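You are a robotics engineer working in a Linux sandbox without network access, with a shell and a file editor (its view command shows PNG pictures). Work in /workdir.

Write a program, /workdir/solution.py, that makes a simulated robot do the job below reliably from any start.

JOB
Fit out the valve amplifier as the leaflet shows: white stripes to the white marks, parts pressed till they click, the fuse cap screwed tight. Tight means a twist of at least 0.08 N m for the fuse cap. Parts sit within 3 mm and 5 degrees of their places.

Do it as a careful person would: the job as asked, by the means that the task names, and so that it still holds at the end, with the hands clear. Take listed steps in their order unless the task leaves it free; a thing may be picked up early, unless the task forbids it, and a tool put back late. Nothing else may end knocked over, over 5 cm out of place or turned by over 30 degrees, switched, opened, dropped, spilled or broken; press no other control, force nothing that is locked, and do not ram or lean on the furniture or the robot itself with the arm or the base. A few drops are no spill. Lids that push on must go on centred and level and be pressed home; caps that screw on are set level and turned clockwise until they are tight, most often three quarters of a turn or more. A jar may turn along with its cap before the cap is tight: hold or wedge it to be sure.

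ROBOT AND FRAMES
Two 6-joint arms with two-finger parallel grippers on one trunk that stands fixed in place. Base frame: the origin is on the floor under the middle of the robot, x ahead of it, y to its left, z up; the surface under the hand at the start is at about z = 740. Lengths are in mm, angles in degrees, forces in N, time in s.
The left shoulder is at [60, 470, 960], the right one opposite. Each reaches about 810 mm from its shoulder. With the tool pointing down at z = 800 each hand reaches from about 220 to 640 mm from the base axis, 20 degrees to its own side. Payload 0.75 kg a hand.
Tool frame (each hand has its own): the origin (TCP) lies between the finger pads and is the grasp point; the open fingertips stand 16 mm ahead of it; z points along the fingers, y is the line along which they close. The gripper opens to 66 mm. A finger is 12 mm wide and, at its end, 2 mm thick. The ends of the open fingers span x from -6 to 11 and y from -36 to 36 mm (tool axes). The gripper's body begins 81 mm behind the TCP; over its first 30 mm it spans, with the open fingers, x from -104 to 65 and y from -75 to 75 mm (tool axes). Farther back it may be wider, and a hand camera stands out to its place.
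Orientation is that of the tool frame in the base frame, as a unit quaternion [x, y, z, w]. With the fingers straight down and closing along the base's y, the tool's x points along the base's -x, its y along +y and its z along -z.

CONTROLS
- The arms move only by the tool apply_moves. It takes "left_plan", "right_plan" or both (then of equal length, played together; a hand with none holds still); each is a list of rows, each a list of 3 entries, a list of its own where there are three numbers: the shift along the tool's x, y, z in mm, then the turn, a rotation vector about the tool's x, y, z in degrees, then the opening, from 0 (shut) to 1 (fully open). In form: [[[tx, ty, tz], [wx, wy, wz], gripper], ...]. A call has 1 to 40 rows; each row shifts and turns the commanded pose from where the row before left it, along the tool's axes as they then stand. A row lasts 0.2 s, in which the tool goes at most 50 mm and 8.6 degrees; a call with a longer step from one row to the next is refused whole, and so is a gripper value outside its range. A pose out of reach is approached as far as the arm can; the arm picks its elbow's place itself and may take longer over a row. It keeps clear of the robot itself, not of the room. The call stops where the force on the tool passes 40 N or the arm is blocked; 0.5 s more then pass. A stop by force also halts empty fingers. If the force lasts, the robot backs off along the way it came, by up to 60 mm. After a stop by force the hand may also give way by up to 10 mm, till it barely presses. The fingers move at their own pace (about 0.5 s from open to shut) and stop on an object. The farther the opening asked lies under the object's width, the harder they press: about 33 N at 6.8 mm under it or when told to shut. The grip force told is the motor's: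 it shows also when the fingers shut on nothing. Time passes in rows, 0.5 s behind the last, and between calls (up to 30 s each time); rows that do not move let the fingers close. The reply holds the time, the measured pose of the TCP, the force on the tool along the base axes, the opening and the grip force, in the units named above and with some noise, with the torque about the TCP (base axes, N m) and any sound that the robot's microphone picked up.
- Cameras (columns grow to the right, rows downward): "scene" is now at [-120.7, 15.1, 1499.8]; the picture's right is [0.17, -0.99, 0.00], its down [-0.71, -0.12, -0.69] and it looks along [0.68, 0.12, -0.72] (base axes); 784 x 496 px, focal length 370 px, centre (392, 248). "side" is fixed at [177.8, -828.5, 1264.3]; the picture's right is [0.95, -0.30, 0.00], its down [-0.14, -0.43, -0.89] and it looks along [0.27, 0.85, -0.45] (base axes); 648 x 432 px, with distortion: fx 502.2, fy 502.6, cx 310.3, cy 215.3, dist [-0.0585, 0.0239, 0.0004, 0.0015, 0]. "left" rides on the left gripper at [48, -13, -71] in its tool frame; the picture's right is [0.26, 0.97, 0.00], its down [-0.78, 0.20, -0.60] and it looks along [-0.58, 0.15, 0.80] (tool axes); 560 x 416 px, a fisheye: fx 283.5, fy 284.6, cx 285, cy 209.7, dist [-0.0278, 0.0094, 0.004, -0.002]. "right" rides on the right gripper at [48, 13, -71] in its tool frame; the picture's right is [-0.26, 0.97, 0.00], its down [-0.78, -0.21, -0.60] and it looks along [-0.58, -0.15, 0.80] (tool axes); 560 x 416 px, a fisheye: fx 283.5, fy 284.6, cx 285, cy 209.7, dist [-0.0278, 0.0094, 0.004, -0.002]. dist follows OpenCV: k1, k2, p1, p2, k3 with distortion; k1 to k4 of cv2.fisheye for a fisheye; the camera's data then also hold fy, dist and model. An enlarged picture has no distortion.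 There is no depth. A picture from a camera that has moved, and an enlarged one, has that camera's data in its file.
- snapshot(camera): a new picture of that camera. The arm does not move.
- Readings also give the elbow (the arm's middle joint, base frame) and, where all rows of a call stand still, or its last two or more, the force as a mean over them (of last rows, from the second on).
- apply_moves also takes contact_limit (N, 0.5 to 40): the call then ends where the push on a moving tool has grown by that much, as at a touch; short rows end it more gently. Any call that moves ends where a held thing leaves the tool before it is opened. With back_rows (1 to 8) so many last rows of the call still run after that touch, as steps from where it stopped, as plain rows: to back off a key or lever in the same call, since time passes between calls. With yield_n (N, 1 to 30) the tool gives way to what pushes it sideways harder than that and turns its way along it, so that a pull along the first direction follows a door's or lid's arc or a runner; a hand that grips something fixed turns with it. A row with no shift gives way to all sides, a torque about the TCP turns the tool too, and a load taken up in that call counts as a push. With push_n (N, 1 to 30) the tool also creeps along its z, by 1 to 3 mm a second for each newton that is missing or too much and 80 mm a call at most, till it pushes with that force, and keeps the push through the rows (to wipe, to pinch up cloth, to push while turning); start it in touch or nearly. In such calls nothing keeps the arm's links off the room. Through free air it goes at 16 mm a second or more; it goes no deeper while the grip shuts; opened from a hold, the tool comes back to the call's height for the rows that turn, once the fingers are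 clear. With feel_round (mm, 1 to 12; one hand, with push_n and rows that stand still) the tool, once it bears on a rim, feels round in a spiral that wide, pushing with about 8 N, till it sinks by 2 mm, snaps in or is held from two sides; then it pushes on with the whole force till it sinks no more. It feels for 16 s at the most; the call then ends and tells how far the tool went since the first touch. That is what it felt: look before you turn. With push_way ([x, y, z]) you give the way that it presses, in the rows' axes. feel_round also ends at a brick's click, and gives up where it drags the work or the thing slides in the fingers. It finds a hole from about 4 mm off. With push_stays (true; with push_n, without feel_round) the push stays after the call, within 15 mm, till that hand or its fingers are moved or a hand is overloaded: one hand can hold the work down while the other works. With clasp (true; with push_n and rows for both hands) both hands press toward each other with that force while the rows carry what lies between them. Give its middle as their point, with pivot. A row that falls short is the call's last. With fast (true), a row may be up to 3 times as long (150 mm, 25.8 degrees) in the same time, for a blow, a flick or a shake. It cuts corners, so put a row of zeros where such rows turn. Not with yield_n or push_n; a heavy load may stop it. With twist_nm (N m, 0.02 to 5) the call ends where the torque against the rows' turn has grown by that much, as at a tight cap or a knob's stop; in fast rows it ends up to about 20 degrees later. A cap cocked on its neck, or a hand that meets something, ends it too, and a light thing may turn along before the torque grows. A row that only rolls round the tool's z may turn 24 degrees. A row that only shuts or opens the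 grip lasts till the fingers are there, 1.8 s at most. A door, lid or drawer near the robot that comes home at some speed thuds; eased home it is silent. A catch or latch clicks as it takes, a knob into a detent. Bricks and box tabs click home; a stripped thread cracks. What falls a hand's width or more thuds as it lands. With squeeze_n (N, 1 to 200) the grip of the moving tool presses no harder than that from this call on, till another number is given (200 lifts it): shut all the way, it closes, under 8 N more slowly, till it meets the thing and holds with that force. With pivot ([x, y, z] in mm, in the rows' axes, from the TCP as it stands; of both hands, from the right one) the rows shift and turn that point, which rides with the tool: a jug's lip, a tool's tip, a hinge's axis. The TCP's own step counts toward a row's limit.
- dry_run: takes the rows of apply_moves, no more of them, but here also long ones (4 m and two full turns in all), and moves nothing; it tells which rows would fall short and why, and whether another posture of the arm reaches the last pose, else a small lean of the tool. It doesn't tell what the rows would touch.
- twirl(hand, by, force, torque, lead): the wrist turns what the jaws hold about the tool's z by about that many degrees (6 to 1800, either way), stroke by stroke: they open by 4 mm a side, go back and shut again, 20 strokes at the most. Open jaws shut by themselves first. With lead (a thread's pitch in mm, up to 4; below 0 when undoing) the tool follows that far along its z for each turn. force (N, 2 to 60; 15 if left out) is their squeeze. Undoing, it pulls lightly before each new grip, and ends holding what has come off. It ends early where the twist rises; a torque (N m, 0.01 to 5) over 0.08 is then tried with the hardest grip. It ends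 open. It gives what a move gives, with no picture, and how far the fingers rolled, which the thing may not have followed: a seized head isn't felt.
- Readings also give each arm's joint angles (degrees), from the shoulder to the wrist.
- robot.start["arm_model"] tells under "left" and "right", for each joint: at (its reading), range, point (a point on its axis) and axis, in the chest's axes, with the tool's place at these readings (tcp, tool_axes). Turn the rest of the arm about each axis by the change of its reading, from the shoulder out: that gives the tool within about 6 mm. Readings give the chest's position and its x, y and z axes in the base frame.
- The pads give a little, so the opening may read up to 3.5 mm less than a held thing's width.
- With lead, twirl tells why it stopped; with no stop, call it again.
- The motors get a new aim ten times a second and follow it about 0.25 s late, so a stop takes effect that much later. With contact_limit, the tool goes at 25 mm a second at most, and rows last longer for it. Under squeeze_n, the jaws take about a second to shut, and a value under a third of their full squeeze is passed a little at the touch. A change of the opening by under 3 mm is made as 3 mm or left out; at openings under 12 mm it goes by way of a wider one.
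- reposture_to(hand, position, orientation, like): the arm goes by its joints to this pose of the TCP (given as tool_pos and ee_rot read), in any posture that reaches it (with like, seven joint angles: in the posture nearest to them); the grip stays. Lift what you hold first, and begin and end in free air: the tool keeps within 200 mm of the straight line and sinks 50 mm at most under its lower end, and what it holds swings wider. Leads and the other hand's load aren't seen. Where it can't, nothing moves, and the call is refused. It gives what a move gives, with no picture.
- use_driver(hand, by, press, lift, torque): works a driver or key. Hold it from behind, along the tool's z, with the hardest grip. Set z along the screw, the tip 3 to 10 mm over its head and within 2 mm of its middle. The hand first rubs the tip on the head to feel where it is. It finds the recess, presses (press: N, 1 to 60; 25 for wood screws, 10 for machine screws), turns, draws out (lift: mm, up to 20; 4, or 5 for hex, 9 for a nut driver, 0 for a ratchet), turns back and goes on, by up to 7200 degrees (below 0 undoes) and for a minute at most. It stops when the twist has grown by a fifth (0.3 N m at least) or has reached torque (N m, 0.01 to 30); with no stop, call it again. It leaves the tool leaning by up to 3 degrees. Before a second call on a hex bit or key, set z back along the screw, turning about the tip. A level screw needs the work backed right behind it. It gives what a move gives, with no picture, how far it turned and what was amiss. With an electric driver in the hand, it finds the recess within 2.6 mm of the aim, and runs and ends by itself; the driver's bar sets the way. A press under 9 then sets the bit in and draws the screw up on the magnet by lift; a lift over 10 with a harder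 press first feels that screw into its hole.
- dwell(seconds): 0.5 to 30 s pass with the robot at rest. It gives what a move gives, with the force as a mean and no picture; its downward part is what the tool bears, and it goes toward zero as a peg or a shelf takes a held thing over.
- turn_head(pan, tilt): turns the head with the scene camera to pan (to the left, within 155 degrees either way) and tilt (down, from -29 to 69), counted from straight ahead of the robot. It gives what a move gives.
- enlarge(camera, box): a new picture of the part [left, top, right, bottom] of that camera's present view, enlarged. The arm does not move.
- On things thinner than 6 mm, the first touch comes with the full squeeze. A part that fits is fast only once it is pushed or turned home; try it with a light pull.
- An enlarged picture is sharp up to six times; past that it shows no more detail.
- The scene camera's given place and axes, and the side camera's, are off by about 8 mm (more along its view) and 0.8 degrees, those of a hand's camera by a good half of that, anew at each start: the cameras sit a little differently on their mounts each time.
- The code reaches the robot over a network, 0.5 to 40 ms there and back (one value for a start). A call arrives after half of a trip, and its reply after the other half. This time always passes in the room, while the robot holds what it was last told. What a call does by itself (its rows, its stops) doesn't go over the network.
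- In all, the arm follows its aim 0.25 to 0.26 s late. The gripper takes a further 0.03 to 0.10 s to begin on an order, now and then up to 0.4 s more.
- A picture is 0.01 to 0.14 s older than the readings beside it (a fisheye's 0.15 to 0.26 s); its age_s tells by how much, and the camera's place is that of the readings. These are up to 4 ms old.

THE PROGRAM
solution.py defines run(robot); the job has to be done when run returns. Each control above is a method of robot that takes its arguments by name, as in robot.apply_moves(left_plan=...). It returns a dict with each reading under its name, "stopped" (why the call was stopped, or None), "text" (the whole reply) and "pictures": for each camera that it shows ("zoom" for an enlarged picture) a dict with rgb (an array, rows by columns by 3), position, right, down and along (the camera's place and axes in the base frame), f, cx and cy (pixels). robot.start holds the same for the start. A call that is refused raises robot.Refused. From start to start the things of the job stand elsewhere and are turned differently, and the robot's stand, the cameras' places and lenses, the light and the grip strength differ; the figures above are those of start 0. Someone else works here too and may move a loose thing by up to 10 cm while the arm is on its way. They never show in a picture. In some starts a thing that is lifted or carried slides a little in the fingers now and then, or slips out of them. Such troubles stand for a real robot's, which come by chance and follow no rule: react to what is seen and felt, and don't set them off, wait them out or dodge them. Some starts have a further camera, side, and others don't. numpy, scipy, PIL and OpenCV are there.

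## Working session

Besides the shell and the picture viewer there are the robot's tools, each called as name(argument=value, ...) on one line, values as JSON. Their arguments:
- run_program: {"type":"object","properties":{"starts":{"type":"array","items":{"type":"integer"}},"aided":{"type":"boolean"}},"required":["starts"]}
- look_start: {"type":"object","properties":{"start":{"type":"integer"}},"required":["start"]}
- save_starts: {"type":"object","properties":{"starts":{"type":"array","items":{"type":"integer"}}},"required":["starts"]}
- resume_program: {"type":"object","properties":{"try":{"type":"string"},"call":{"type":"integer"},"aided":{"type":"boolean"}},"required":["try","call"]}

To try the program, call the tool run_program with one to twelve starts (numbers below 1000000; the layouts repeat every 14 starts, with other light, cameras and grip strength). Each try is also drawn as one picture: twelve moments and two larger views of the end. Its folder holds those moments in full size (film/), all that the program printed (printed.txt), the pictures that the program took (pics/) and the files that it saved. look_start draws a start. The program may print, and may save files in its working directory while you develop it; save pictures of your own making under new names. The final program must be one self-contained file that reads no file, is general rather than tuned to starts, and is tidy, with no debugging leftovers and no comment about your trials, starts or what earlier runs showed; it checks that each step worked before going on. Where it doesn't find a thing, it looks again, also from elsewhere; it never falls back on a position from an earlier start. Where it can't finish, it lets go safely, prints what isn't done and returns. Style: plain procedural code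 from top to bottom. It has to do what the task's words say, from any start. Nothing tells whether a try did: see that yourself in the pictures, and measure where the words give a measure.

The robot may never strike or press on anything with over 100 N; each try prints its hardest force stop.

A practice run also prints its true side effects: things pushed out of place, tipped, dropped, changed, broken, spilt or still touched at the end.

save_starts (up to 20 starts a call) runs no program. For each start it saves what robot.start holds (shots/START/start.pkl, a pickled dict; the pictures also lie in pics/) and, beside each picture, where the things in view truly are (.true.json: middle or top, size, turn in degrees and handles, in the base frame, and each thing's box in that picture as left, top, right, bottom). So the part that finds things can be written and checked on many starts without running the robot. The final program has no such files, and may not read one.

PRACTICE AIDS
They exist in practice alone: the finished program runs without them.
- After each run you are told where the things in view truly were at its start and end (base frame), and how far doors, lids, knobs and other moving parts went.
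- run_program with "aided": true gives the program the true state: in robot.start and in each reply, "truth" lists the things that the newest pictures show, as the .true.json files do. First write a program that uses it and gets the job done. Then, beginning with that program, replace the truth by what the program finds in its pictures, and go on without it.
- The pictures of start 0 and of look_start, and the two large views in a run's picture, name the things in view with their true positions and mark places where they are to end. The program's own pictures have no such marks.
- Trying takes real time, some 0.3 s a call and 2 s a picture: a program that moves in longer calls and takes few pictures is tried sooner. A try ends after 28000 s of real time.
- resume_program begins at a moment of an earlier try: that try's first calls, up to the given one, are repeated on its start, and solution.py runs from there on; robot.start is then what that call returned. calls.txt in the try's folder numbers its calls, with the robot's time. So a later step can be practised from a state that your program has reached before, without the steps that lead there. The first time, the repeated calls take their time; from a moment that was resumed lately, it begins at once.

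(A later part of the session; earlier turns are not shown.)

View /workdir/view/b.png

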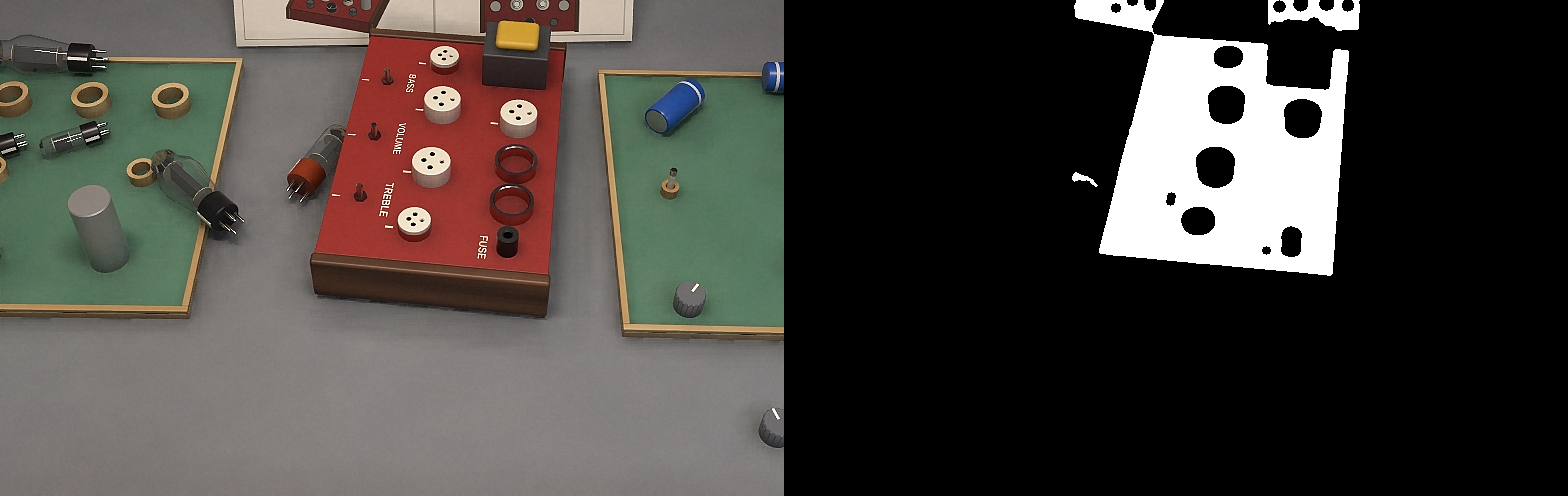

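View /workdir/runs/047_start325/film.png

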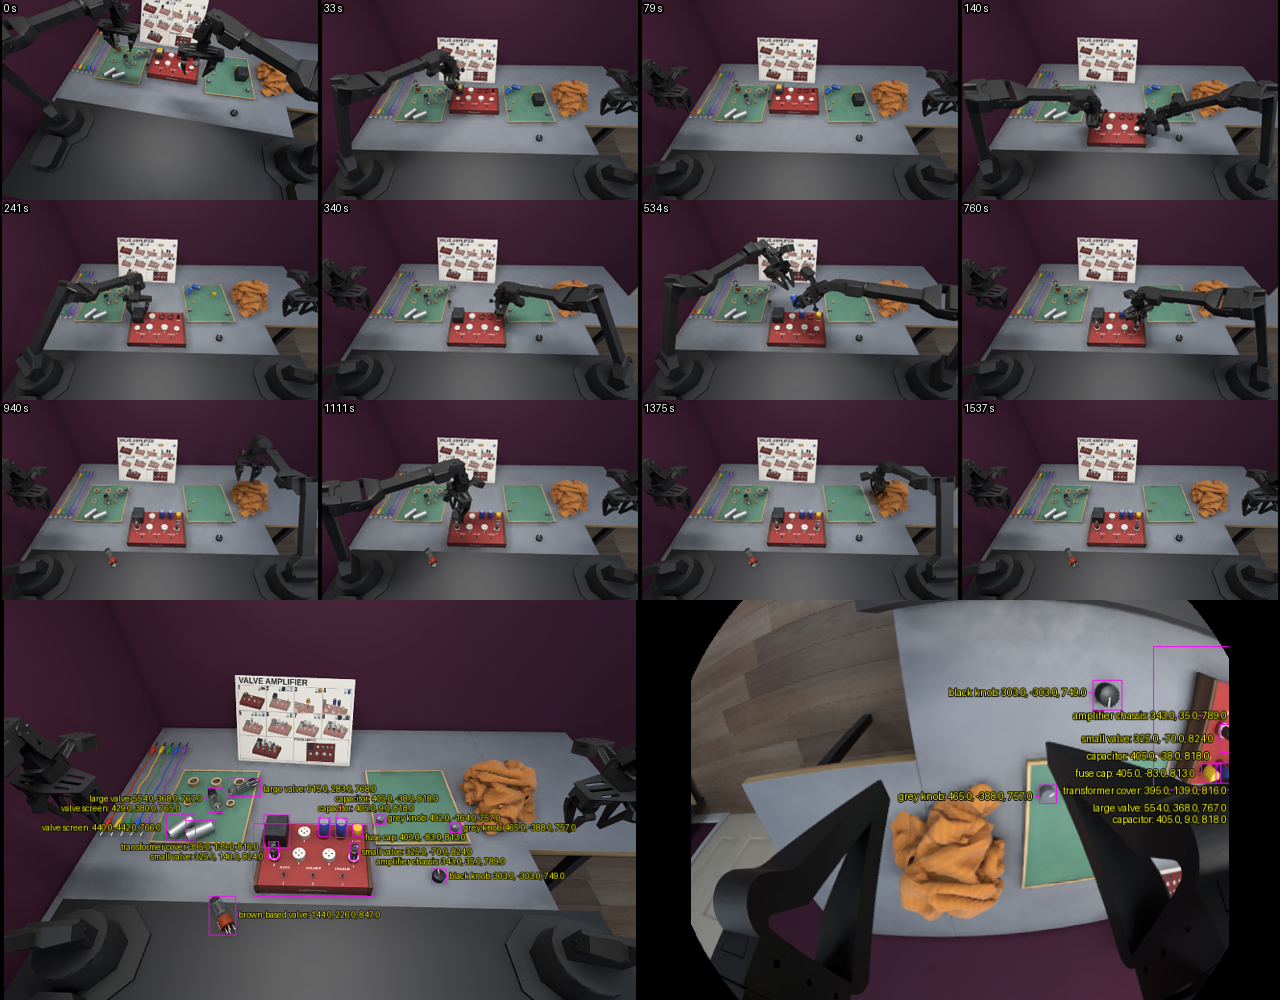

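```bash
cd /workdir; sed -n '426,437p' runs/047_start325/calls.txt | cut -c1-330; cat src/40_move.py; cat src/55_room.py
```

```text
426 799.3 s enlarge
427 803.4 s apply_moves
428 804.2 s reposture_to
429 805.1 s apply_moves
430 805.9 s reposture_to
431 814.5 s apply_moves
432 819.1 s apply_moves
433 819.9 s reposture_to
434 820.8 s apply_moves
435 822.4 s apply_moves
436 825.4 s apply_moves
437 825.5 s enlarge


# ---------------------------------------------------------------------------------------------
# Moving. Joint angles and poses are true ones (readings plus the calibrated offsets); the
# motors' aims run ahead of them by what friction, sag and a wanted push take up.
# ---------------------------------------------------------------------------------------------
state, world = Record(), Record()


class Trouble(Exception):
    """A step did not work."""


def note(reply):
    """Keep what a reply tells about the arms."""
    state.heard += "".join(line for line in reply["text"].splitlines() if line.startswith("heard"))
    for hand, arm in arms.items():
        q = np.delete(np.array(reply[hand + "_joint angles"], float), 2)
        miss = reply[hand + "_tool_pos"] - forward(hand, q)[:3, 3]
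        slopes = np.radians(1000 * jacobian(hand, q)[:, :3])
        arm.motors = q + slopes @ np.linalg.solve(slopes.T @ slopes + 4 * np.eye(3), miss)
        arm.width = reply[hand + "_gripper_width"]
    return reply


def true_joints(hand, motors, offsets):
    load = shoulder_load(hand, motors)
    return motors + offsets[:6] + [0, offsets[6] * (load - 6), 0, 0, 0, 0]


def joints(hand):
    return true_joints(hand, arms[hand].motors, arms[hand].offsets)


def tool(hand):
    return forward(hand, joints(hand))


def reset_aim(hand):
    """Set the motors' aim to where the arm stands."""
    arm = arms[hand]
    arm.aim, arm.way = forward(hand, arm.motors + lead(hand, arm.motors, 0)), np.zeros(6)
    try:
        note(state.robot.reposture_to(hand=hand, position=arm.aim[:3, 3].tolist(),
                                      orientation=Rotation.from_matrix(arm.aim[:3, :3]).as_quat().tolist(),
                                      like=np.insert(arm.motors, 2, 0).tolist()))
    except state.robot.Refused:
        arm.aim = forward(hand, arm.motors)


def rows_to(arm, aim):
    """Rows from the arm's present aim to a new one, rounded as the robot rounds them."""
    start, rows = arm.aim, []
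    step = inv(start) @ aim
    count = int(max(norm(step[:3, 3]) / 49, norm(turn_of(step)) / 8.5)) + 1
    for i in range(count):
        step = inv(arm.aim) @ between(start, aim, (i + 1) / count)
        slide, turn = np.round(step[:3, 3], 1), np.round(turn_of(step), 2)
        arm.aim = arm.aim @ turned(turn, slide)
        rows.append([slide.tolist(), turn.tolist(), arm.opening / OPENING])
    return rows


def rows_along(hand, path, pushes=None):
    """Rows that take the joints along the path; pushes (rows of N m) are for the motors to add."""
    arm, rows = arms[hand], []
    last = joints(hand)
    for i, q in enumerate(path):
        arm.way = np.where(np.abs(q - last) > 0.02, np.sign(q - last), arm.way)
        motors = 2 * q - true_joints(hand, q, arm.offsets)
        motors += lead(hand, motors, arm.way) + arm.trim[(arm.way > 0).astype(int), range(6)]
        if pushes is not None:
            motors += pushes[i] / STIFFNESS
        rows += rows_to(arm, forward(hand, np.clip(motors, LOWEST + [1, 1, 1, 1, -9, 1], HIGHEST - 0.5)))
        last = q
    return rows


def play(plans, rest=1, **options):
    """Send the hands' rows, with so many rows of rest behind them; tell whether they ended at a twist."""
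    length = max(len(rows) for rows in plans.values()) + rest
    for hand, rows in plans.items():
        rows += [[[0, 0, 0], [0, 0, 0], arms[hand].opening / OPENING]] * (length - len(rows))
    for first in range(0, length, 40):
        reply = note(state.robot.apply_moves(**{hand + "_plan": rows[first:first + 40]
                                                for hand, rows in plans.items()}, **options))
        for hand in plans:
            if reply["stopped"] or f"{hand} hand out of reach" in reply["text"]:
                reset_aim(hand)
        if reply["stopped"]:
            if "torque grew" in reply["stopped"]:
                return True
            raise Trouble(f"a move was stopped ({reply['stopped']})")
    return False


def follow(paths, rest=1):
    """Move through free air along the hands' paths, and learn from where the joints come to rest."""
    before = {hand: joints(hand) for hand in paths}
    play({hand: rows_along(hand, path) for hand, path in paths.items()}, rest)
    for hand, path in paths.items():
        arm, short = arms[hand], path[-1] - joints(hand)
        moved = np.abs(path[-1] - before[hand]) > 0.03
        if rest and np.abs(short).max() < 2.5:
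            arm.trim *= 1 if np.abs(path[-1] - before[hand]).max() < 15 else 0.6
            arm.trim[(arm.way > 0).astype(int), range(6)] += 0.5 * short * moved
            arm.trim = np.clip(arm.trim, -0.8, 0.8)


def paced(hand, corners, speed=40., spin=7.5):
    """Joint angles, one a row, along straight pieces in joint space, easing off at the end."""
    fine = np.vstack([np.linspace(a, b, int(np.abs(b - a).max() / 3) + 2)[:-1]
                      for a, b in zip(corners, corners[1:])] + [corners[-1]])
    poses = [forward(hand, q) for q in fine]
    steps = [inv(a) @ b for a, b in zip(poses, poses[1:])]
    rows = np.cumsum([0] + [max(norm(s[:3, 3]) / speed, norm(turn_of(s)) / spin, 1e-6) for s in steps])
    marks = np.linspace(0, rows[-1], int(rows[-1]) + 2)[1:]
    if rows[-1] > 2:
        marks = np.r_[0.4, np.linspace(0.4, rows[-1] - 0.3, int(rows[-1]) + 1)[1:], rows[-1]]
    return np.column_stack([np.interp(marks, rows, fine[:, j]) for j in range(6)])


def line(hand, A, B, step):
    """Joint angles along the straight way of the tool from A to B."""
    count = int(max(norm(B[:3, 3] - A[:3, 3]) / step, norm(turn_of(inv(A) @ B)) / 6)) + 1
    path = posture(hand, np.array([between(A, B, (i + 1) / count) for i in range(count)]), 0.5)
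    if np.isnan(path).any() or np.abs(np.diff(path, axis=0)).max(initial=0) > 60:
        raise Trouble("a place is out of reach")
    return path


def straight(hand, T, step=12., rest=1):
    """Move the tool straight to T, by so many millimetres a row."""
    follow({hand: line(hand, tool(hand), T, step)}, rest)


def settle_at(hand, T, point=(0, 0, 0), within=0.8, tries=5):
    """Correct the tool's pose till a point of it is that near its place (its height matters less)."""
    for _ in range(tries):
        now = tool(hand)
        if norm((carry(now, point) - carry(T, point)) * [1, 1, 0.5]) < within and norm(turn_of(inv(now) @ T)) < 1:
            break
        straight(hand, T)


def grip(hand, opening, squeeze=200):
    arms[hand].opening = float(np.clip(opening, 0, OPENING))
    play({hand: []}, 1, squeeze_n=squeeze)
    return arms[hand].width


# ---------------------------------------------------------------------------------------------
# Keeping clear. What is on the table is a map of heights, also kept grown by several margins.
# ---------------------------------------------------------------------------------------------
MAP_CORNER, MAP_SIZE = np.array([100, -700]), np.array([850, 1450])
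MARGINS = (0, 1, 2, 3, 5, 8, 12, 20)
PALM_POINTS = {hand: np.vstack([skin(hull(s.points + 5 * np.sign(s.points - s.middle)), 20) for s in PALM[hand]])
               for hand in HANDS}
FINGER_POINTS = np.array([(x, y, z) for z in (16.5, 13, 9, 4, -2, -9, -17, -26, -36, -48, -60)
                          for sizes in [[np.interp(-z, -FINGER[:, 0], column) for column in FINGER.T]]
                          for x in np.linspace(*sizes[1:3], 3) for y in sizes[3:]])
FOREARM_POINTS = np.vstack([ring_points(42, z, 8) for z in range(0, 340, 30)])
HOME = {hand: posture(hand, shift(270, -SIDE[hand] * 500, 1030) @ rz(SIDE[hand] * 10) @ DOWN) for hand in HANDS}


def chassis_solids():
    return placed(world.chassis, CHASSIS_SOLIDS + [solid for part in world.fitted for solid in solids_of(part)])


def map_room(*left_out):
    """Draw the maps of heights anew, without some loose parts."""
    top = np.full(MAP_SIZE, TABLE, np.float32)
    loose = [solid for part in world.loose if part not in left_out for solid in solids_of(part)]
    for solid in chassis_solids() + world.tray_solids + world.backdrop + loose:
        low, high = (np.clip(corner[:2] - MAP_CORNER + extra, 0, MAP_SIZE).astype(int)
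                     for corner, extra in ((solid.points.min(0), 0), (solid.points.max(0), 2)))
        x, y = (np.arange(low[i], high[i]) + MAP_CORNER[i] for i in (0, 1))
        a, b, c, d = solid.planes.T
        c = np.where(np.abs(c) < 1e-6, 1e-6, c)
        levels = -(x[:, None, None] * a + y[:, None] * b + d) / c
        above, below = levels[..., c > 0].min(-1), levels[..., c < 0].max(-1)
        patch = top[low[0]:high[0], low[1]:high[1]]
        patch[:] = np.maximum(patch, np.where(above >= below, above, 0))
    world.heights = [top]
    for margin in range(1, MARGINS[-1] + 1):
        top = cv2.dilate(top, disc(1) if margin % 2 else np.ones((3, 3), np.uint8)) + np.float32(0.4)
        world.heights += [top] if margin in MARGINS else []


def clearance(points):
    """For each set of points, the widest margin that it keeps, or minus how deep it sinks in."""
    cells = np.clip(np.round(points[..., :2] - MAP_CORNER).astype(int), 0, MAP_SIZE - 1)
    cells, z = cells[..., 0] * MAP_SIZE[1] + cells[..., 1], points[..., 2]
    room = np.minimum((z - world.heights[0].ravel()[cells]).min(-1), 0)
    for margin, heights in zip(MARGINS[1:], world.heights[1:]):
        free = room >= 0
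        room[free] = np.where((z[free] > heights.ravel()[cells[free]]).all(-1), margin, room[free])
    return room


def crowding(room):
    """The cost of so small a clearance."""
    return np.interp(room, [-12, -4, 0, 1, 2, 3, 5, 8], [60, 16, 5, 3, 1.8, 1, 0.3, 0])


def hand_points(hand, width):
    finger = FINGER_POINTS + [0, width / 2, 0]
    return np.vstack([finger, finger * [1, -1, 1], PALM_POINTS[hand]])


def arm_points(hand, q, width, load=None):
    """Points of the hand, of what it holds and round the forearm."""
    frames = links(hand, q)
    held = [carry(frames[-1] @ load.pose, load.kind.points)] if load else []
    return np.vstack([carry(frames[-1], hand_points(hand, width)), *held, carry(frames[2] @ ry(90), FOREARM_POINTS)])


def arm_solids(hand, q, width, load=None):
    T = forward(hand, q)
    return hand_solids(hand, T, width) + forearm_solids(hand, q) + (placed(T, solids_of(load)) if load else [])


def way_is_free(hand, corners, width, load, others):
    """Whether the arm keeps clear of the table's things, the trunk and some other solids along the way."""
    path = np.vstack([corners[0], paced(hand, corners, 20, 5)])
    points = np.array([arm_points(hand, q, width, load) for q in path])
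    travelled = np.r_[0, np.cumsum(norm(np.diff(points[:, :len(FINGER_POINTS)], axis=0), axis=2).max(1))]
    away = np.array([travelled, travelled[-1] - travelled])
    for kept, wanted in ((clearance(points), 20), (gap(points[:, ::2], others), 35)):
        if (kept < np.minimum((kept[[0, -1], None] + 0.1 * away - 4).min(0), wanted)).any():
            return False
    ahead = points[:, :-len(FOREARM_POINTS), 0].min(1)
    return ahead.min() > min(60, ahead[0] - 5, ahead[-1] - 5)


def raised(hand, q, height):
    """The posture with the tool so much higher, and nearer to the shoulder if need be."""
    T = shift(z=height) @ forward(hand, q)
    inward = unit((SHOULDER[hand] - T[:3, 3]) * [1, 1, 0])
    found = posture(hand, np.array([shift(*inward * d) @ T for d in range(0, 100, 10)]))
    return next((p for p in found if np.abs(p - q).max() < 70), q)


def travel(hand, goal, rest=1):
    """Take the arm to a posture by a free way."""
    if np.isnan(goal).any():
        raise Trouble("a place is out of reach")
    start, arm, other = joints(hand), arms[hand], arms[OTHER[hand]]
    others = arm_solids(OTHER[hand], joints(OTHER[hand]), other.width, other.load)
    ways = [[raised(hand, start, a), raised(hand, goal, b)] for a, b in
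            ((0, 0), (50, 0), (0, 50), (60, 60), (120, 50), (50, 120), (130, 130), (200, 200))]
    ways += [[raised(hand, start, a), HOME[hand], raised(hand, goal, a)] for a in (0, 70, 150)]
    chance = np.random.default_rng(0)
    for height in np.tile([0, 70, 140], 25):
        via = (start + goal) / 2 + chance.normal(size=6) * [25, 20, 20, 35, 20, 50]
        via = np.clip(via, LOWEST + [9, 9, 30, 9, 14, 9], HIGHEST - 9)
        ways.append([raised(hand, start, height), via, raised(hand, goal, height)])
    for way in ways:
        if way_is_free(hand, [start, *way, goal], arm.width, arm.load, others):
            return follow({hand: paced(hand, [start, *way, goal])}, rest)
    raise Trouble("there is no free way for the arm")


def park(*hands):
    for hand in hands:
        if np.abs(joints(hand) - HOME[hand]).max() > 5:
            travel(hand, HOME[hand])


def withdraw(hand, height=40):
    """Take the hand straight up, or else back, as far as it reaches."""
    T = tool(hand)
    for goal in (shift(z=height) @ T, shift(z=height / 2) @ T @ shift(z=-height / 2), T @ shift(z=-height)):
        if np.abs(posture(hand, goal, 1) - joints(hand)).max() < 50:
            return straight(hand, goal, 10, 0)
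```

```bash
cd /workdir; python dev/sv.py raw 047:325:116-123 w=400 c=4; grep -n "#43[0-9] \|#42[6-9] " runs/047_start325/out.txt | cut -c1-400;  grep -n "#56[2-9] \|#57[0-4] " runs/046_start311/out.txt | cut -c1-300
```

```text
315: 799.3 #426   fit v117 scene show score 0.61 sup 57 moved [-5.   1.1  1.1 -0.4  0.1  0. ]
316: 799.3 #426 stripe_turn [] (148.1, 1, [(0.0, 0), (0.0, 0), (0.0, 0), (0.26, 148)]) cpu 0.0
317: 799.3 #426 find_stripe ['left', 1] None cpu 0.4
318: 799.3 #426 plan_handover ['left'] None cpu 0.3
319: 799.3 #427   TEXT apply_moves None left hand out of reach, approached as far as the arm can: row 14 (row 14: the arm would meet the robot's body; short by 4.0 mm and 2.0 degrees)
320: 804.2 #429   TEXT apply_moves None left hand out of reach, approached as far as the arm can: row 2 (row 2: the arm would meet the robot's body; short by 5.0 mm and 2.0 degrees)
321: 814.5 #432   TEXT apply_moves None left hand out of reach, approached as far as the arm can: row 20 (row 20: the arm would meet the robot's body; short by 5.0 mm and 1.0 degrees)
424:1131.8 #562   fit v203 scene show score 0.70 sup 62 moved [-4.  -1.8  1.5 -0.7  0.3 -0. ]
425:1131.8 #562 stripe_turn [] (147.6, 1, [(0.0, 0), (0.0, 0), (0.0, 0), (0.07, 148), (1.44, 147)]) cpu 0.0
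426:1131.8 #562 find_stripe ['left', 1] None cpu 0.5
427:1131.8 #562 plan_handover ['left'] None cpu 0.2
428:1144.6 #574 survey 8s 8 of 8 black k/s79(306,-299) brown-b/l73(242,251) large v/l58(593,391) large v/l55(642,250) screen/l86(451,350) screen/l74(475,422) grey kn/s82(494,-160) grey kn/s80(468,-384)
429:1144.6 #574 set_down ['left'] [ 468.8 -384.8  747.9] cpu 10.5
430:1144.6 #574 make_room []  cpu 0.3
```

View /workdir/view/a.png

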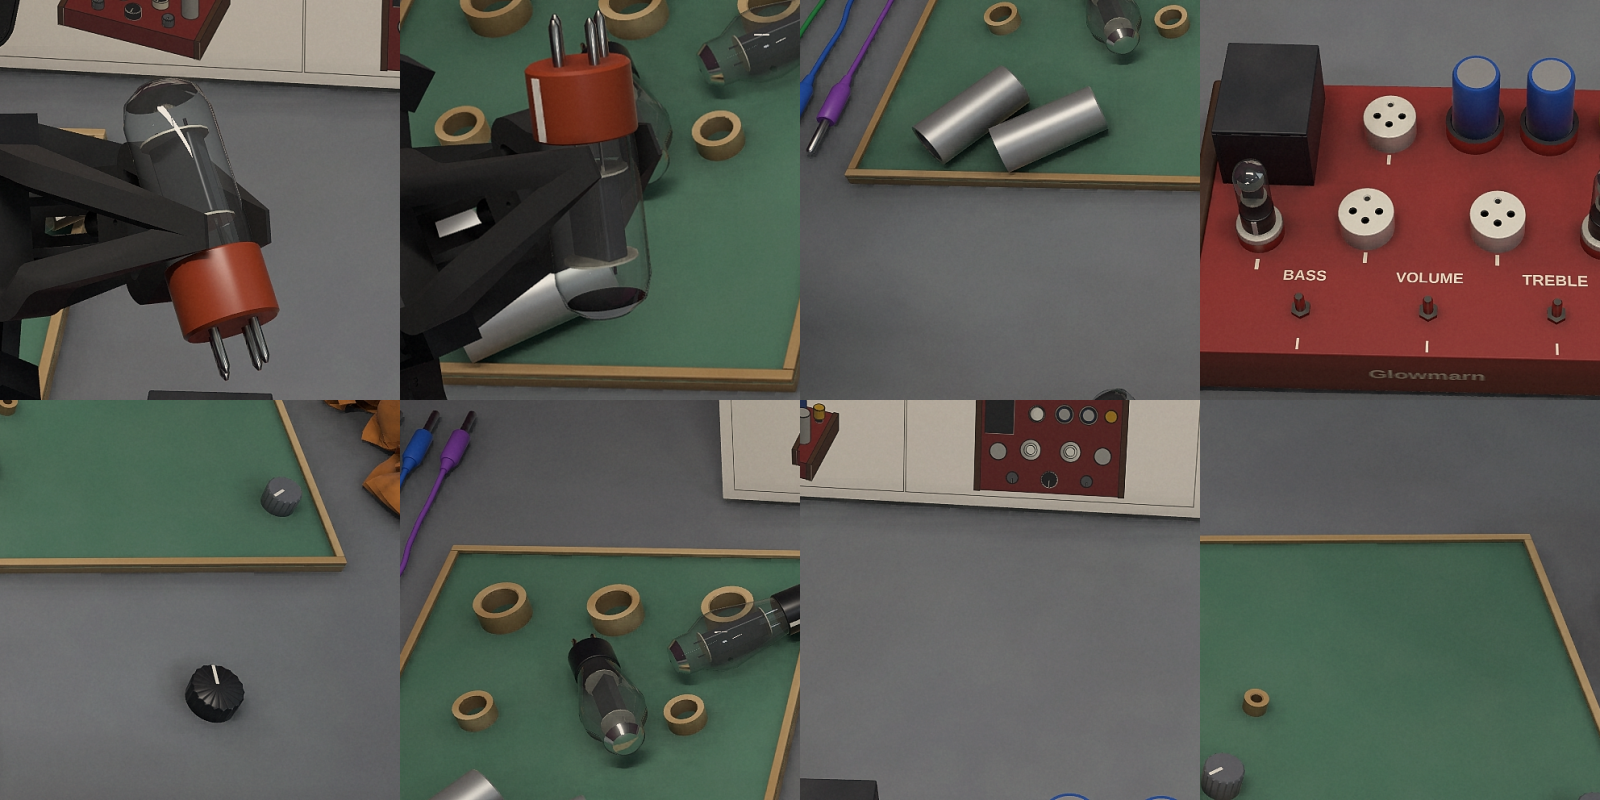

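```bash
cd /workdir; wc -l src/*.py; cat src/65_start.py
```

```text
   187 src/10_geo.py
    79 src/15_arm.py
   228 src/20_fit.py
    61 src/30_models.py
   139 src/32_parts.py
    33 src/35_hand.py
   149 src/40_move.py
    97 src/45_look.py
   308 src/50_find.py
   126 src/55_room.py
   275 src/60_plan.py
   157 src/65_start.py
   100 src/70_slide.py
   427 src/75_pick.py
   246 src/80_fit.py
   103 src/90_run.py
  2715 total


# ---------------------------------------------------------------------------------------------
# Getting the lie of the land
# ---------------------------------------------------------------------------------------------
FOOTPRINT = np.array([(x, y, 0) for x in (-152, 152) for y in (-100, 100)], float)


def begin(robot):
    state.robot, state.heard, state.lenses = robot, "", robot.start["pictures"]
    world.fitted, world.loose, world.measured, world.refuted, world.trays = [], [], [], [], []
    for hand in HANDS:
        arms[hand] = Record(offsets=np.zeros(7), mount=MOUNT[hand], trim=np.zeros((2, 6)), opening=OPENING, load=None)
    note(robot.start)
    for hand in HANDS:
        reset_aim(hand)
    follow({hand: paced(hand, [joints(hand), HOME[hand]]) for hand in HANDS})
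    note(robot.turn_head(pan=2, tilt=47))
    state.head = told_pose(robot.snapshot(camera="scene")["pictures"]["scene"])


def way_to_go(T, goal):
    return norm(carry(goal, FOOTPRINT) - carry(T, FOOTPRINT), axis=1).max()


def chassis_view(camera, T, points=FOOTPRINT * 1.15):
    view = look(camera, carry(T, points))
    view.covers += placed(T, bodies(world.fitted))
    return view


def find_chassis():
    """Find the chassis anywhere on the table with the scene camera."""
    view = look("scene", np.array([(x, y, DECK) for x in (230, 760) for y in (-170, 280)]))
    r, g, b = view.rgb.transpose(2, 0, 1)
    red = ((r > 1.7 * g) & (r > 1.7 * b) & (r > 60) & (g < 1.35 * b + 8)).astype(np.uint8)
    red = cv2.morphologyEx(cv2.morphologyEx(red, cv2.MORPH_OPEN, disc(1)), cv2.MORPH_CLOSE, disc(4))
    guesses = [shift(15) @ T for patch in patches(red)[:1] for T in squared(on_level(view, patch, DECK))]
    if not guesses:
        raise Trouble("the chassis is not in view")
    view, found = look("scene", ball(guesses[0][:3, 3], 210)[[0, 1, 3, 4]]), []
    for T in guesses:
        view.covers = view.robot + placed(T, bodies(world.fitted))
        found.append(fit([view], chassis_outline, T, freedom(T, (10, 10, 0), (0, 0, 2)), 4, 2))
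    best = max(found, key=lambda f: f.support)
    if best.score < 0.3:
        raise Trouble("the chassis is not in view")
    world.chassis = best.pose
    return view


def check_chassis():
    """Look where the chassis is now; tell by how much it has moved."""
    before = world.chassis
    found = fit([chassis_view("scene", before)], chassis_outline, before, freedom(before, (6, 6, 0), (0, 0, 2)), 4)
    world.chassis = found.pose
    if found.score < 0.4:
        park(*HANDS)
        find_chassis()
    return way_to_go(before, world.chassis)


def aimed(hand, point, tilt, roll, side):
    """The tool's pose at a point, leaning away from the shoulder."""
    return shift(*point) @ rz(heading(point - SHOULDER[hand])) @ ry(-tilt) @ rx(side) @ DOWN @ rz(roll)


def calibrate():
    """Find the joints' offsets and the cameras' places and colour casts from views of the fingers and the chassis."""
    state.gains, greys = dict.fromkeys(("scene", *HANDS), 1), {}
    first = camera_sighting(find_chassis(), chassis_outline, world.chassis, 8, 0.7, 4)
    state.first_chassis, state.sightings, state.calibration = world.chassis, [], np.zeros(29)
    for hand in HANDS:
        for opening in (30, OPENING):
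            edges = finger_edges(grip(hand, opening))
            view = look(hand, carry(tool(hand), [(10, -48, 16), (10, 48, 16), (-20, 0, -20), (22, 0, 16)]))
            view.covers = []
            state.sightings.append((hand, None, camera_sighting(view, lambda eye: edges, tool(hand), 4.5, 0.4, 8)))
            solve_calibration()
        for tilt, roll, side, far in ((25, 0, 0, 170), (25, 130, 0, 190), (50, 20, 25, 190), (15, -130, 0, 190),
                                      (40, -30, -30, 150)):
            T = aimed(hand, world.chassis[:3, 3] - [30, SIDE[hand] * 30, 0], tilt, roll, side) @ shift(-25, 0, -far)
            inward = unit(SHOULDER[hand] - T[:3, 3]) * [1, 1, 0]
            postures = posture(hand, np.array([shift(*inward * d) @ T for d in range(0, 300, 10)]))
            for q in postures[postures[:, 4] > 10][:1]:
                follow({hand: paced(hand, [joints(hand), q])}, 2)
                view = chassis_view(hand, world.chassis)
                seen = camera_sighting(view, chassis_outline, world.chassis, 8, 2.5, 6)
                if seen.score > 0.45:
                    state.sightings.append((hand, arms[hand].motors, seen))
                    greys.setdefault(hand, []).append(table_colour(view, view.camera @ inv(seen.camera)))
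                misfits = solve_calibration()
        follow({hand: paced(hand, [joints(hand), HOME[hand]])})
    view = chassis_view("scene", world.chassis)
    seen = camera_sighting(view, chassis_outline, world.chassis, 8, 0.7, 4)
    if seen.score < 0.4 or way_to_go(inv(first.camera), inv(seen.camera)) > 5 or len(misfits) < 11:
        raise Trouble("the chassis did not stay in view")
    state.head, greys["scene"] = world.chassis @ seen.camera, [table_colour(view, view.camera @ inv(seen.camera))]
    state.gains = {camera: TABLE_GREY / np.median(colours_seen, 0) for camera, colours_seen in greys.items()}


def wanted_kinds():
    kinds = [job.kind for job in JOBS if job not in world.fitted]
    for arm in arms.values():
        if arm.load:
            kinds.remove(arm.load.kind)
    return kinds


def survey():
    """Look the whole table over for the trays, the leaflet and the parts that are still to be fitted.
    The part that a hand's camera has just measured keeps that pose."""
    park(*HANDS)
    tiles = (look("scene", np.array([(x, y, LYING) for x in xs for y in ys]))
             for xs in ((240, 540), (510, 830)) for ys in ((200, 570), (-130, 240), (-470, -90)))
    plan = plan_view(tiles, (220, -520), (860, 620))
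    find_trays(plan)
    find_leaflet(plan)
    known, wanted = [part for part in world.loose if part in world.measured], wanted_kinds()
    for part in known:
        wanted.remove(part.kind)
    cover_up(plan, bodies(known))
    found = find_parts(plan, wanted, [part for part in world.loose if part not in known])
    world.loose = known + [part for part in found
                           if is_clear(part) or part.kind is not FUSE or part.stance == "standing"]
    map_room()


def look_down(hand, spot, radius, height):
    """A view from the hand's camera, as steeply from above as it gets, of a patch of the table, or None."""
    eyes = np.array([aimed(hand, spot, tilt, roll, 0) @ shift(-25, 0, -height)
                     for tilt in range(0, 60, 10) for roll in (0, 180)])
    eyes = np.array([along(C[:3, 3], spot - C[:3, 3], C[:3, 0]) for C in eyes @ arms[hand].mount])
    postures = posture(hand, eyes @ inv(arms[hand].mount))
    cost = strain(postures) + (eyes[:, 2, 2] + 1) * 10 + np.nan_to_num(np.abs(postures - joints(hand)).max(1)) / 200
    if not np.isfinite(cost.min()):
        return None
    park(OTHER[hand])
    travel(hand, postures[cost.argmin()], 2)
    return look(hand, ball(spot, radius)[[0, 1, 3, 4]])


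def search(kind):
    """Look for a part that the scene camera does not show with the hands' cameras, patch by patch."""
    side, found = 1 if kind.pins or kind is SCREEN else -1, []
    spots = [(x, side * y, LYING) for y in (230, 430, 0, -230, -430) for x in (620, 380)]
    for spot in np.array([world.chassis[:3, 3], *spots]):
        view = look_down("left" if spot[1] > 0 else "right", spot, 170, 250)
        if view:
            found += find_parts(plan_view([view], spot[:2] - 175, spot[:2] + 175, world.loose), [kind])
        if any(map(is_clear, found)):
            break
    if not found:
        world.refuted = []
        raise Trouble(f"the {kind.name} is not to be seen")
    world.loose.append(max(found, key=lambda part: part.score))
    map_room()
```

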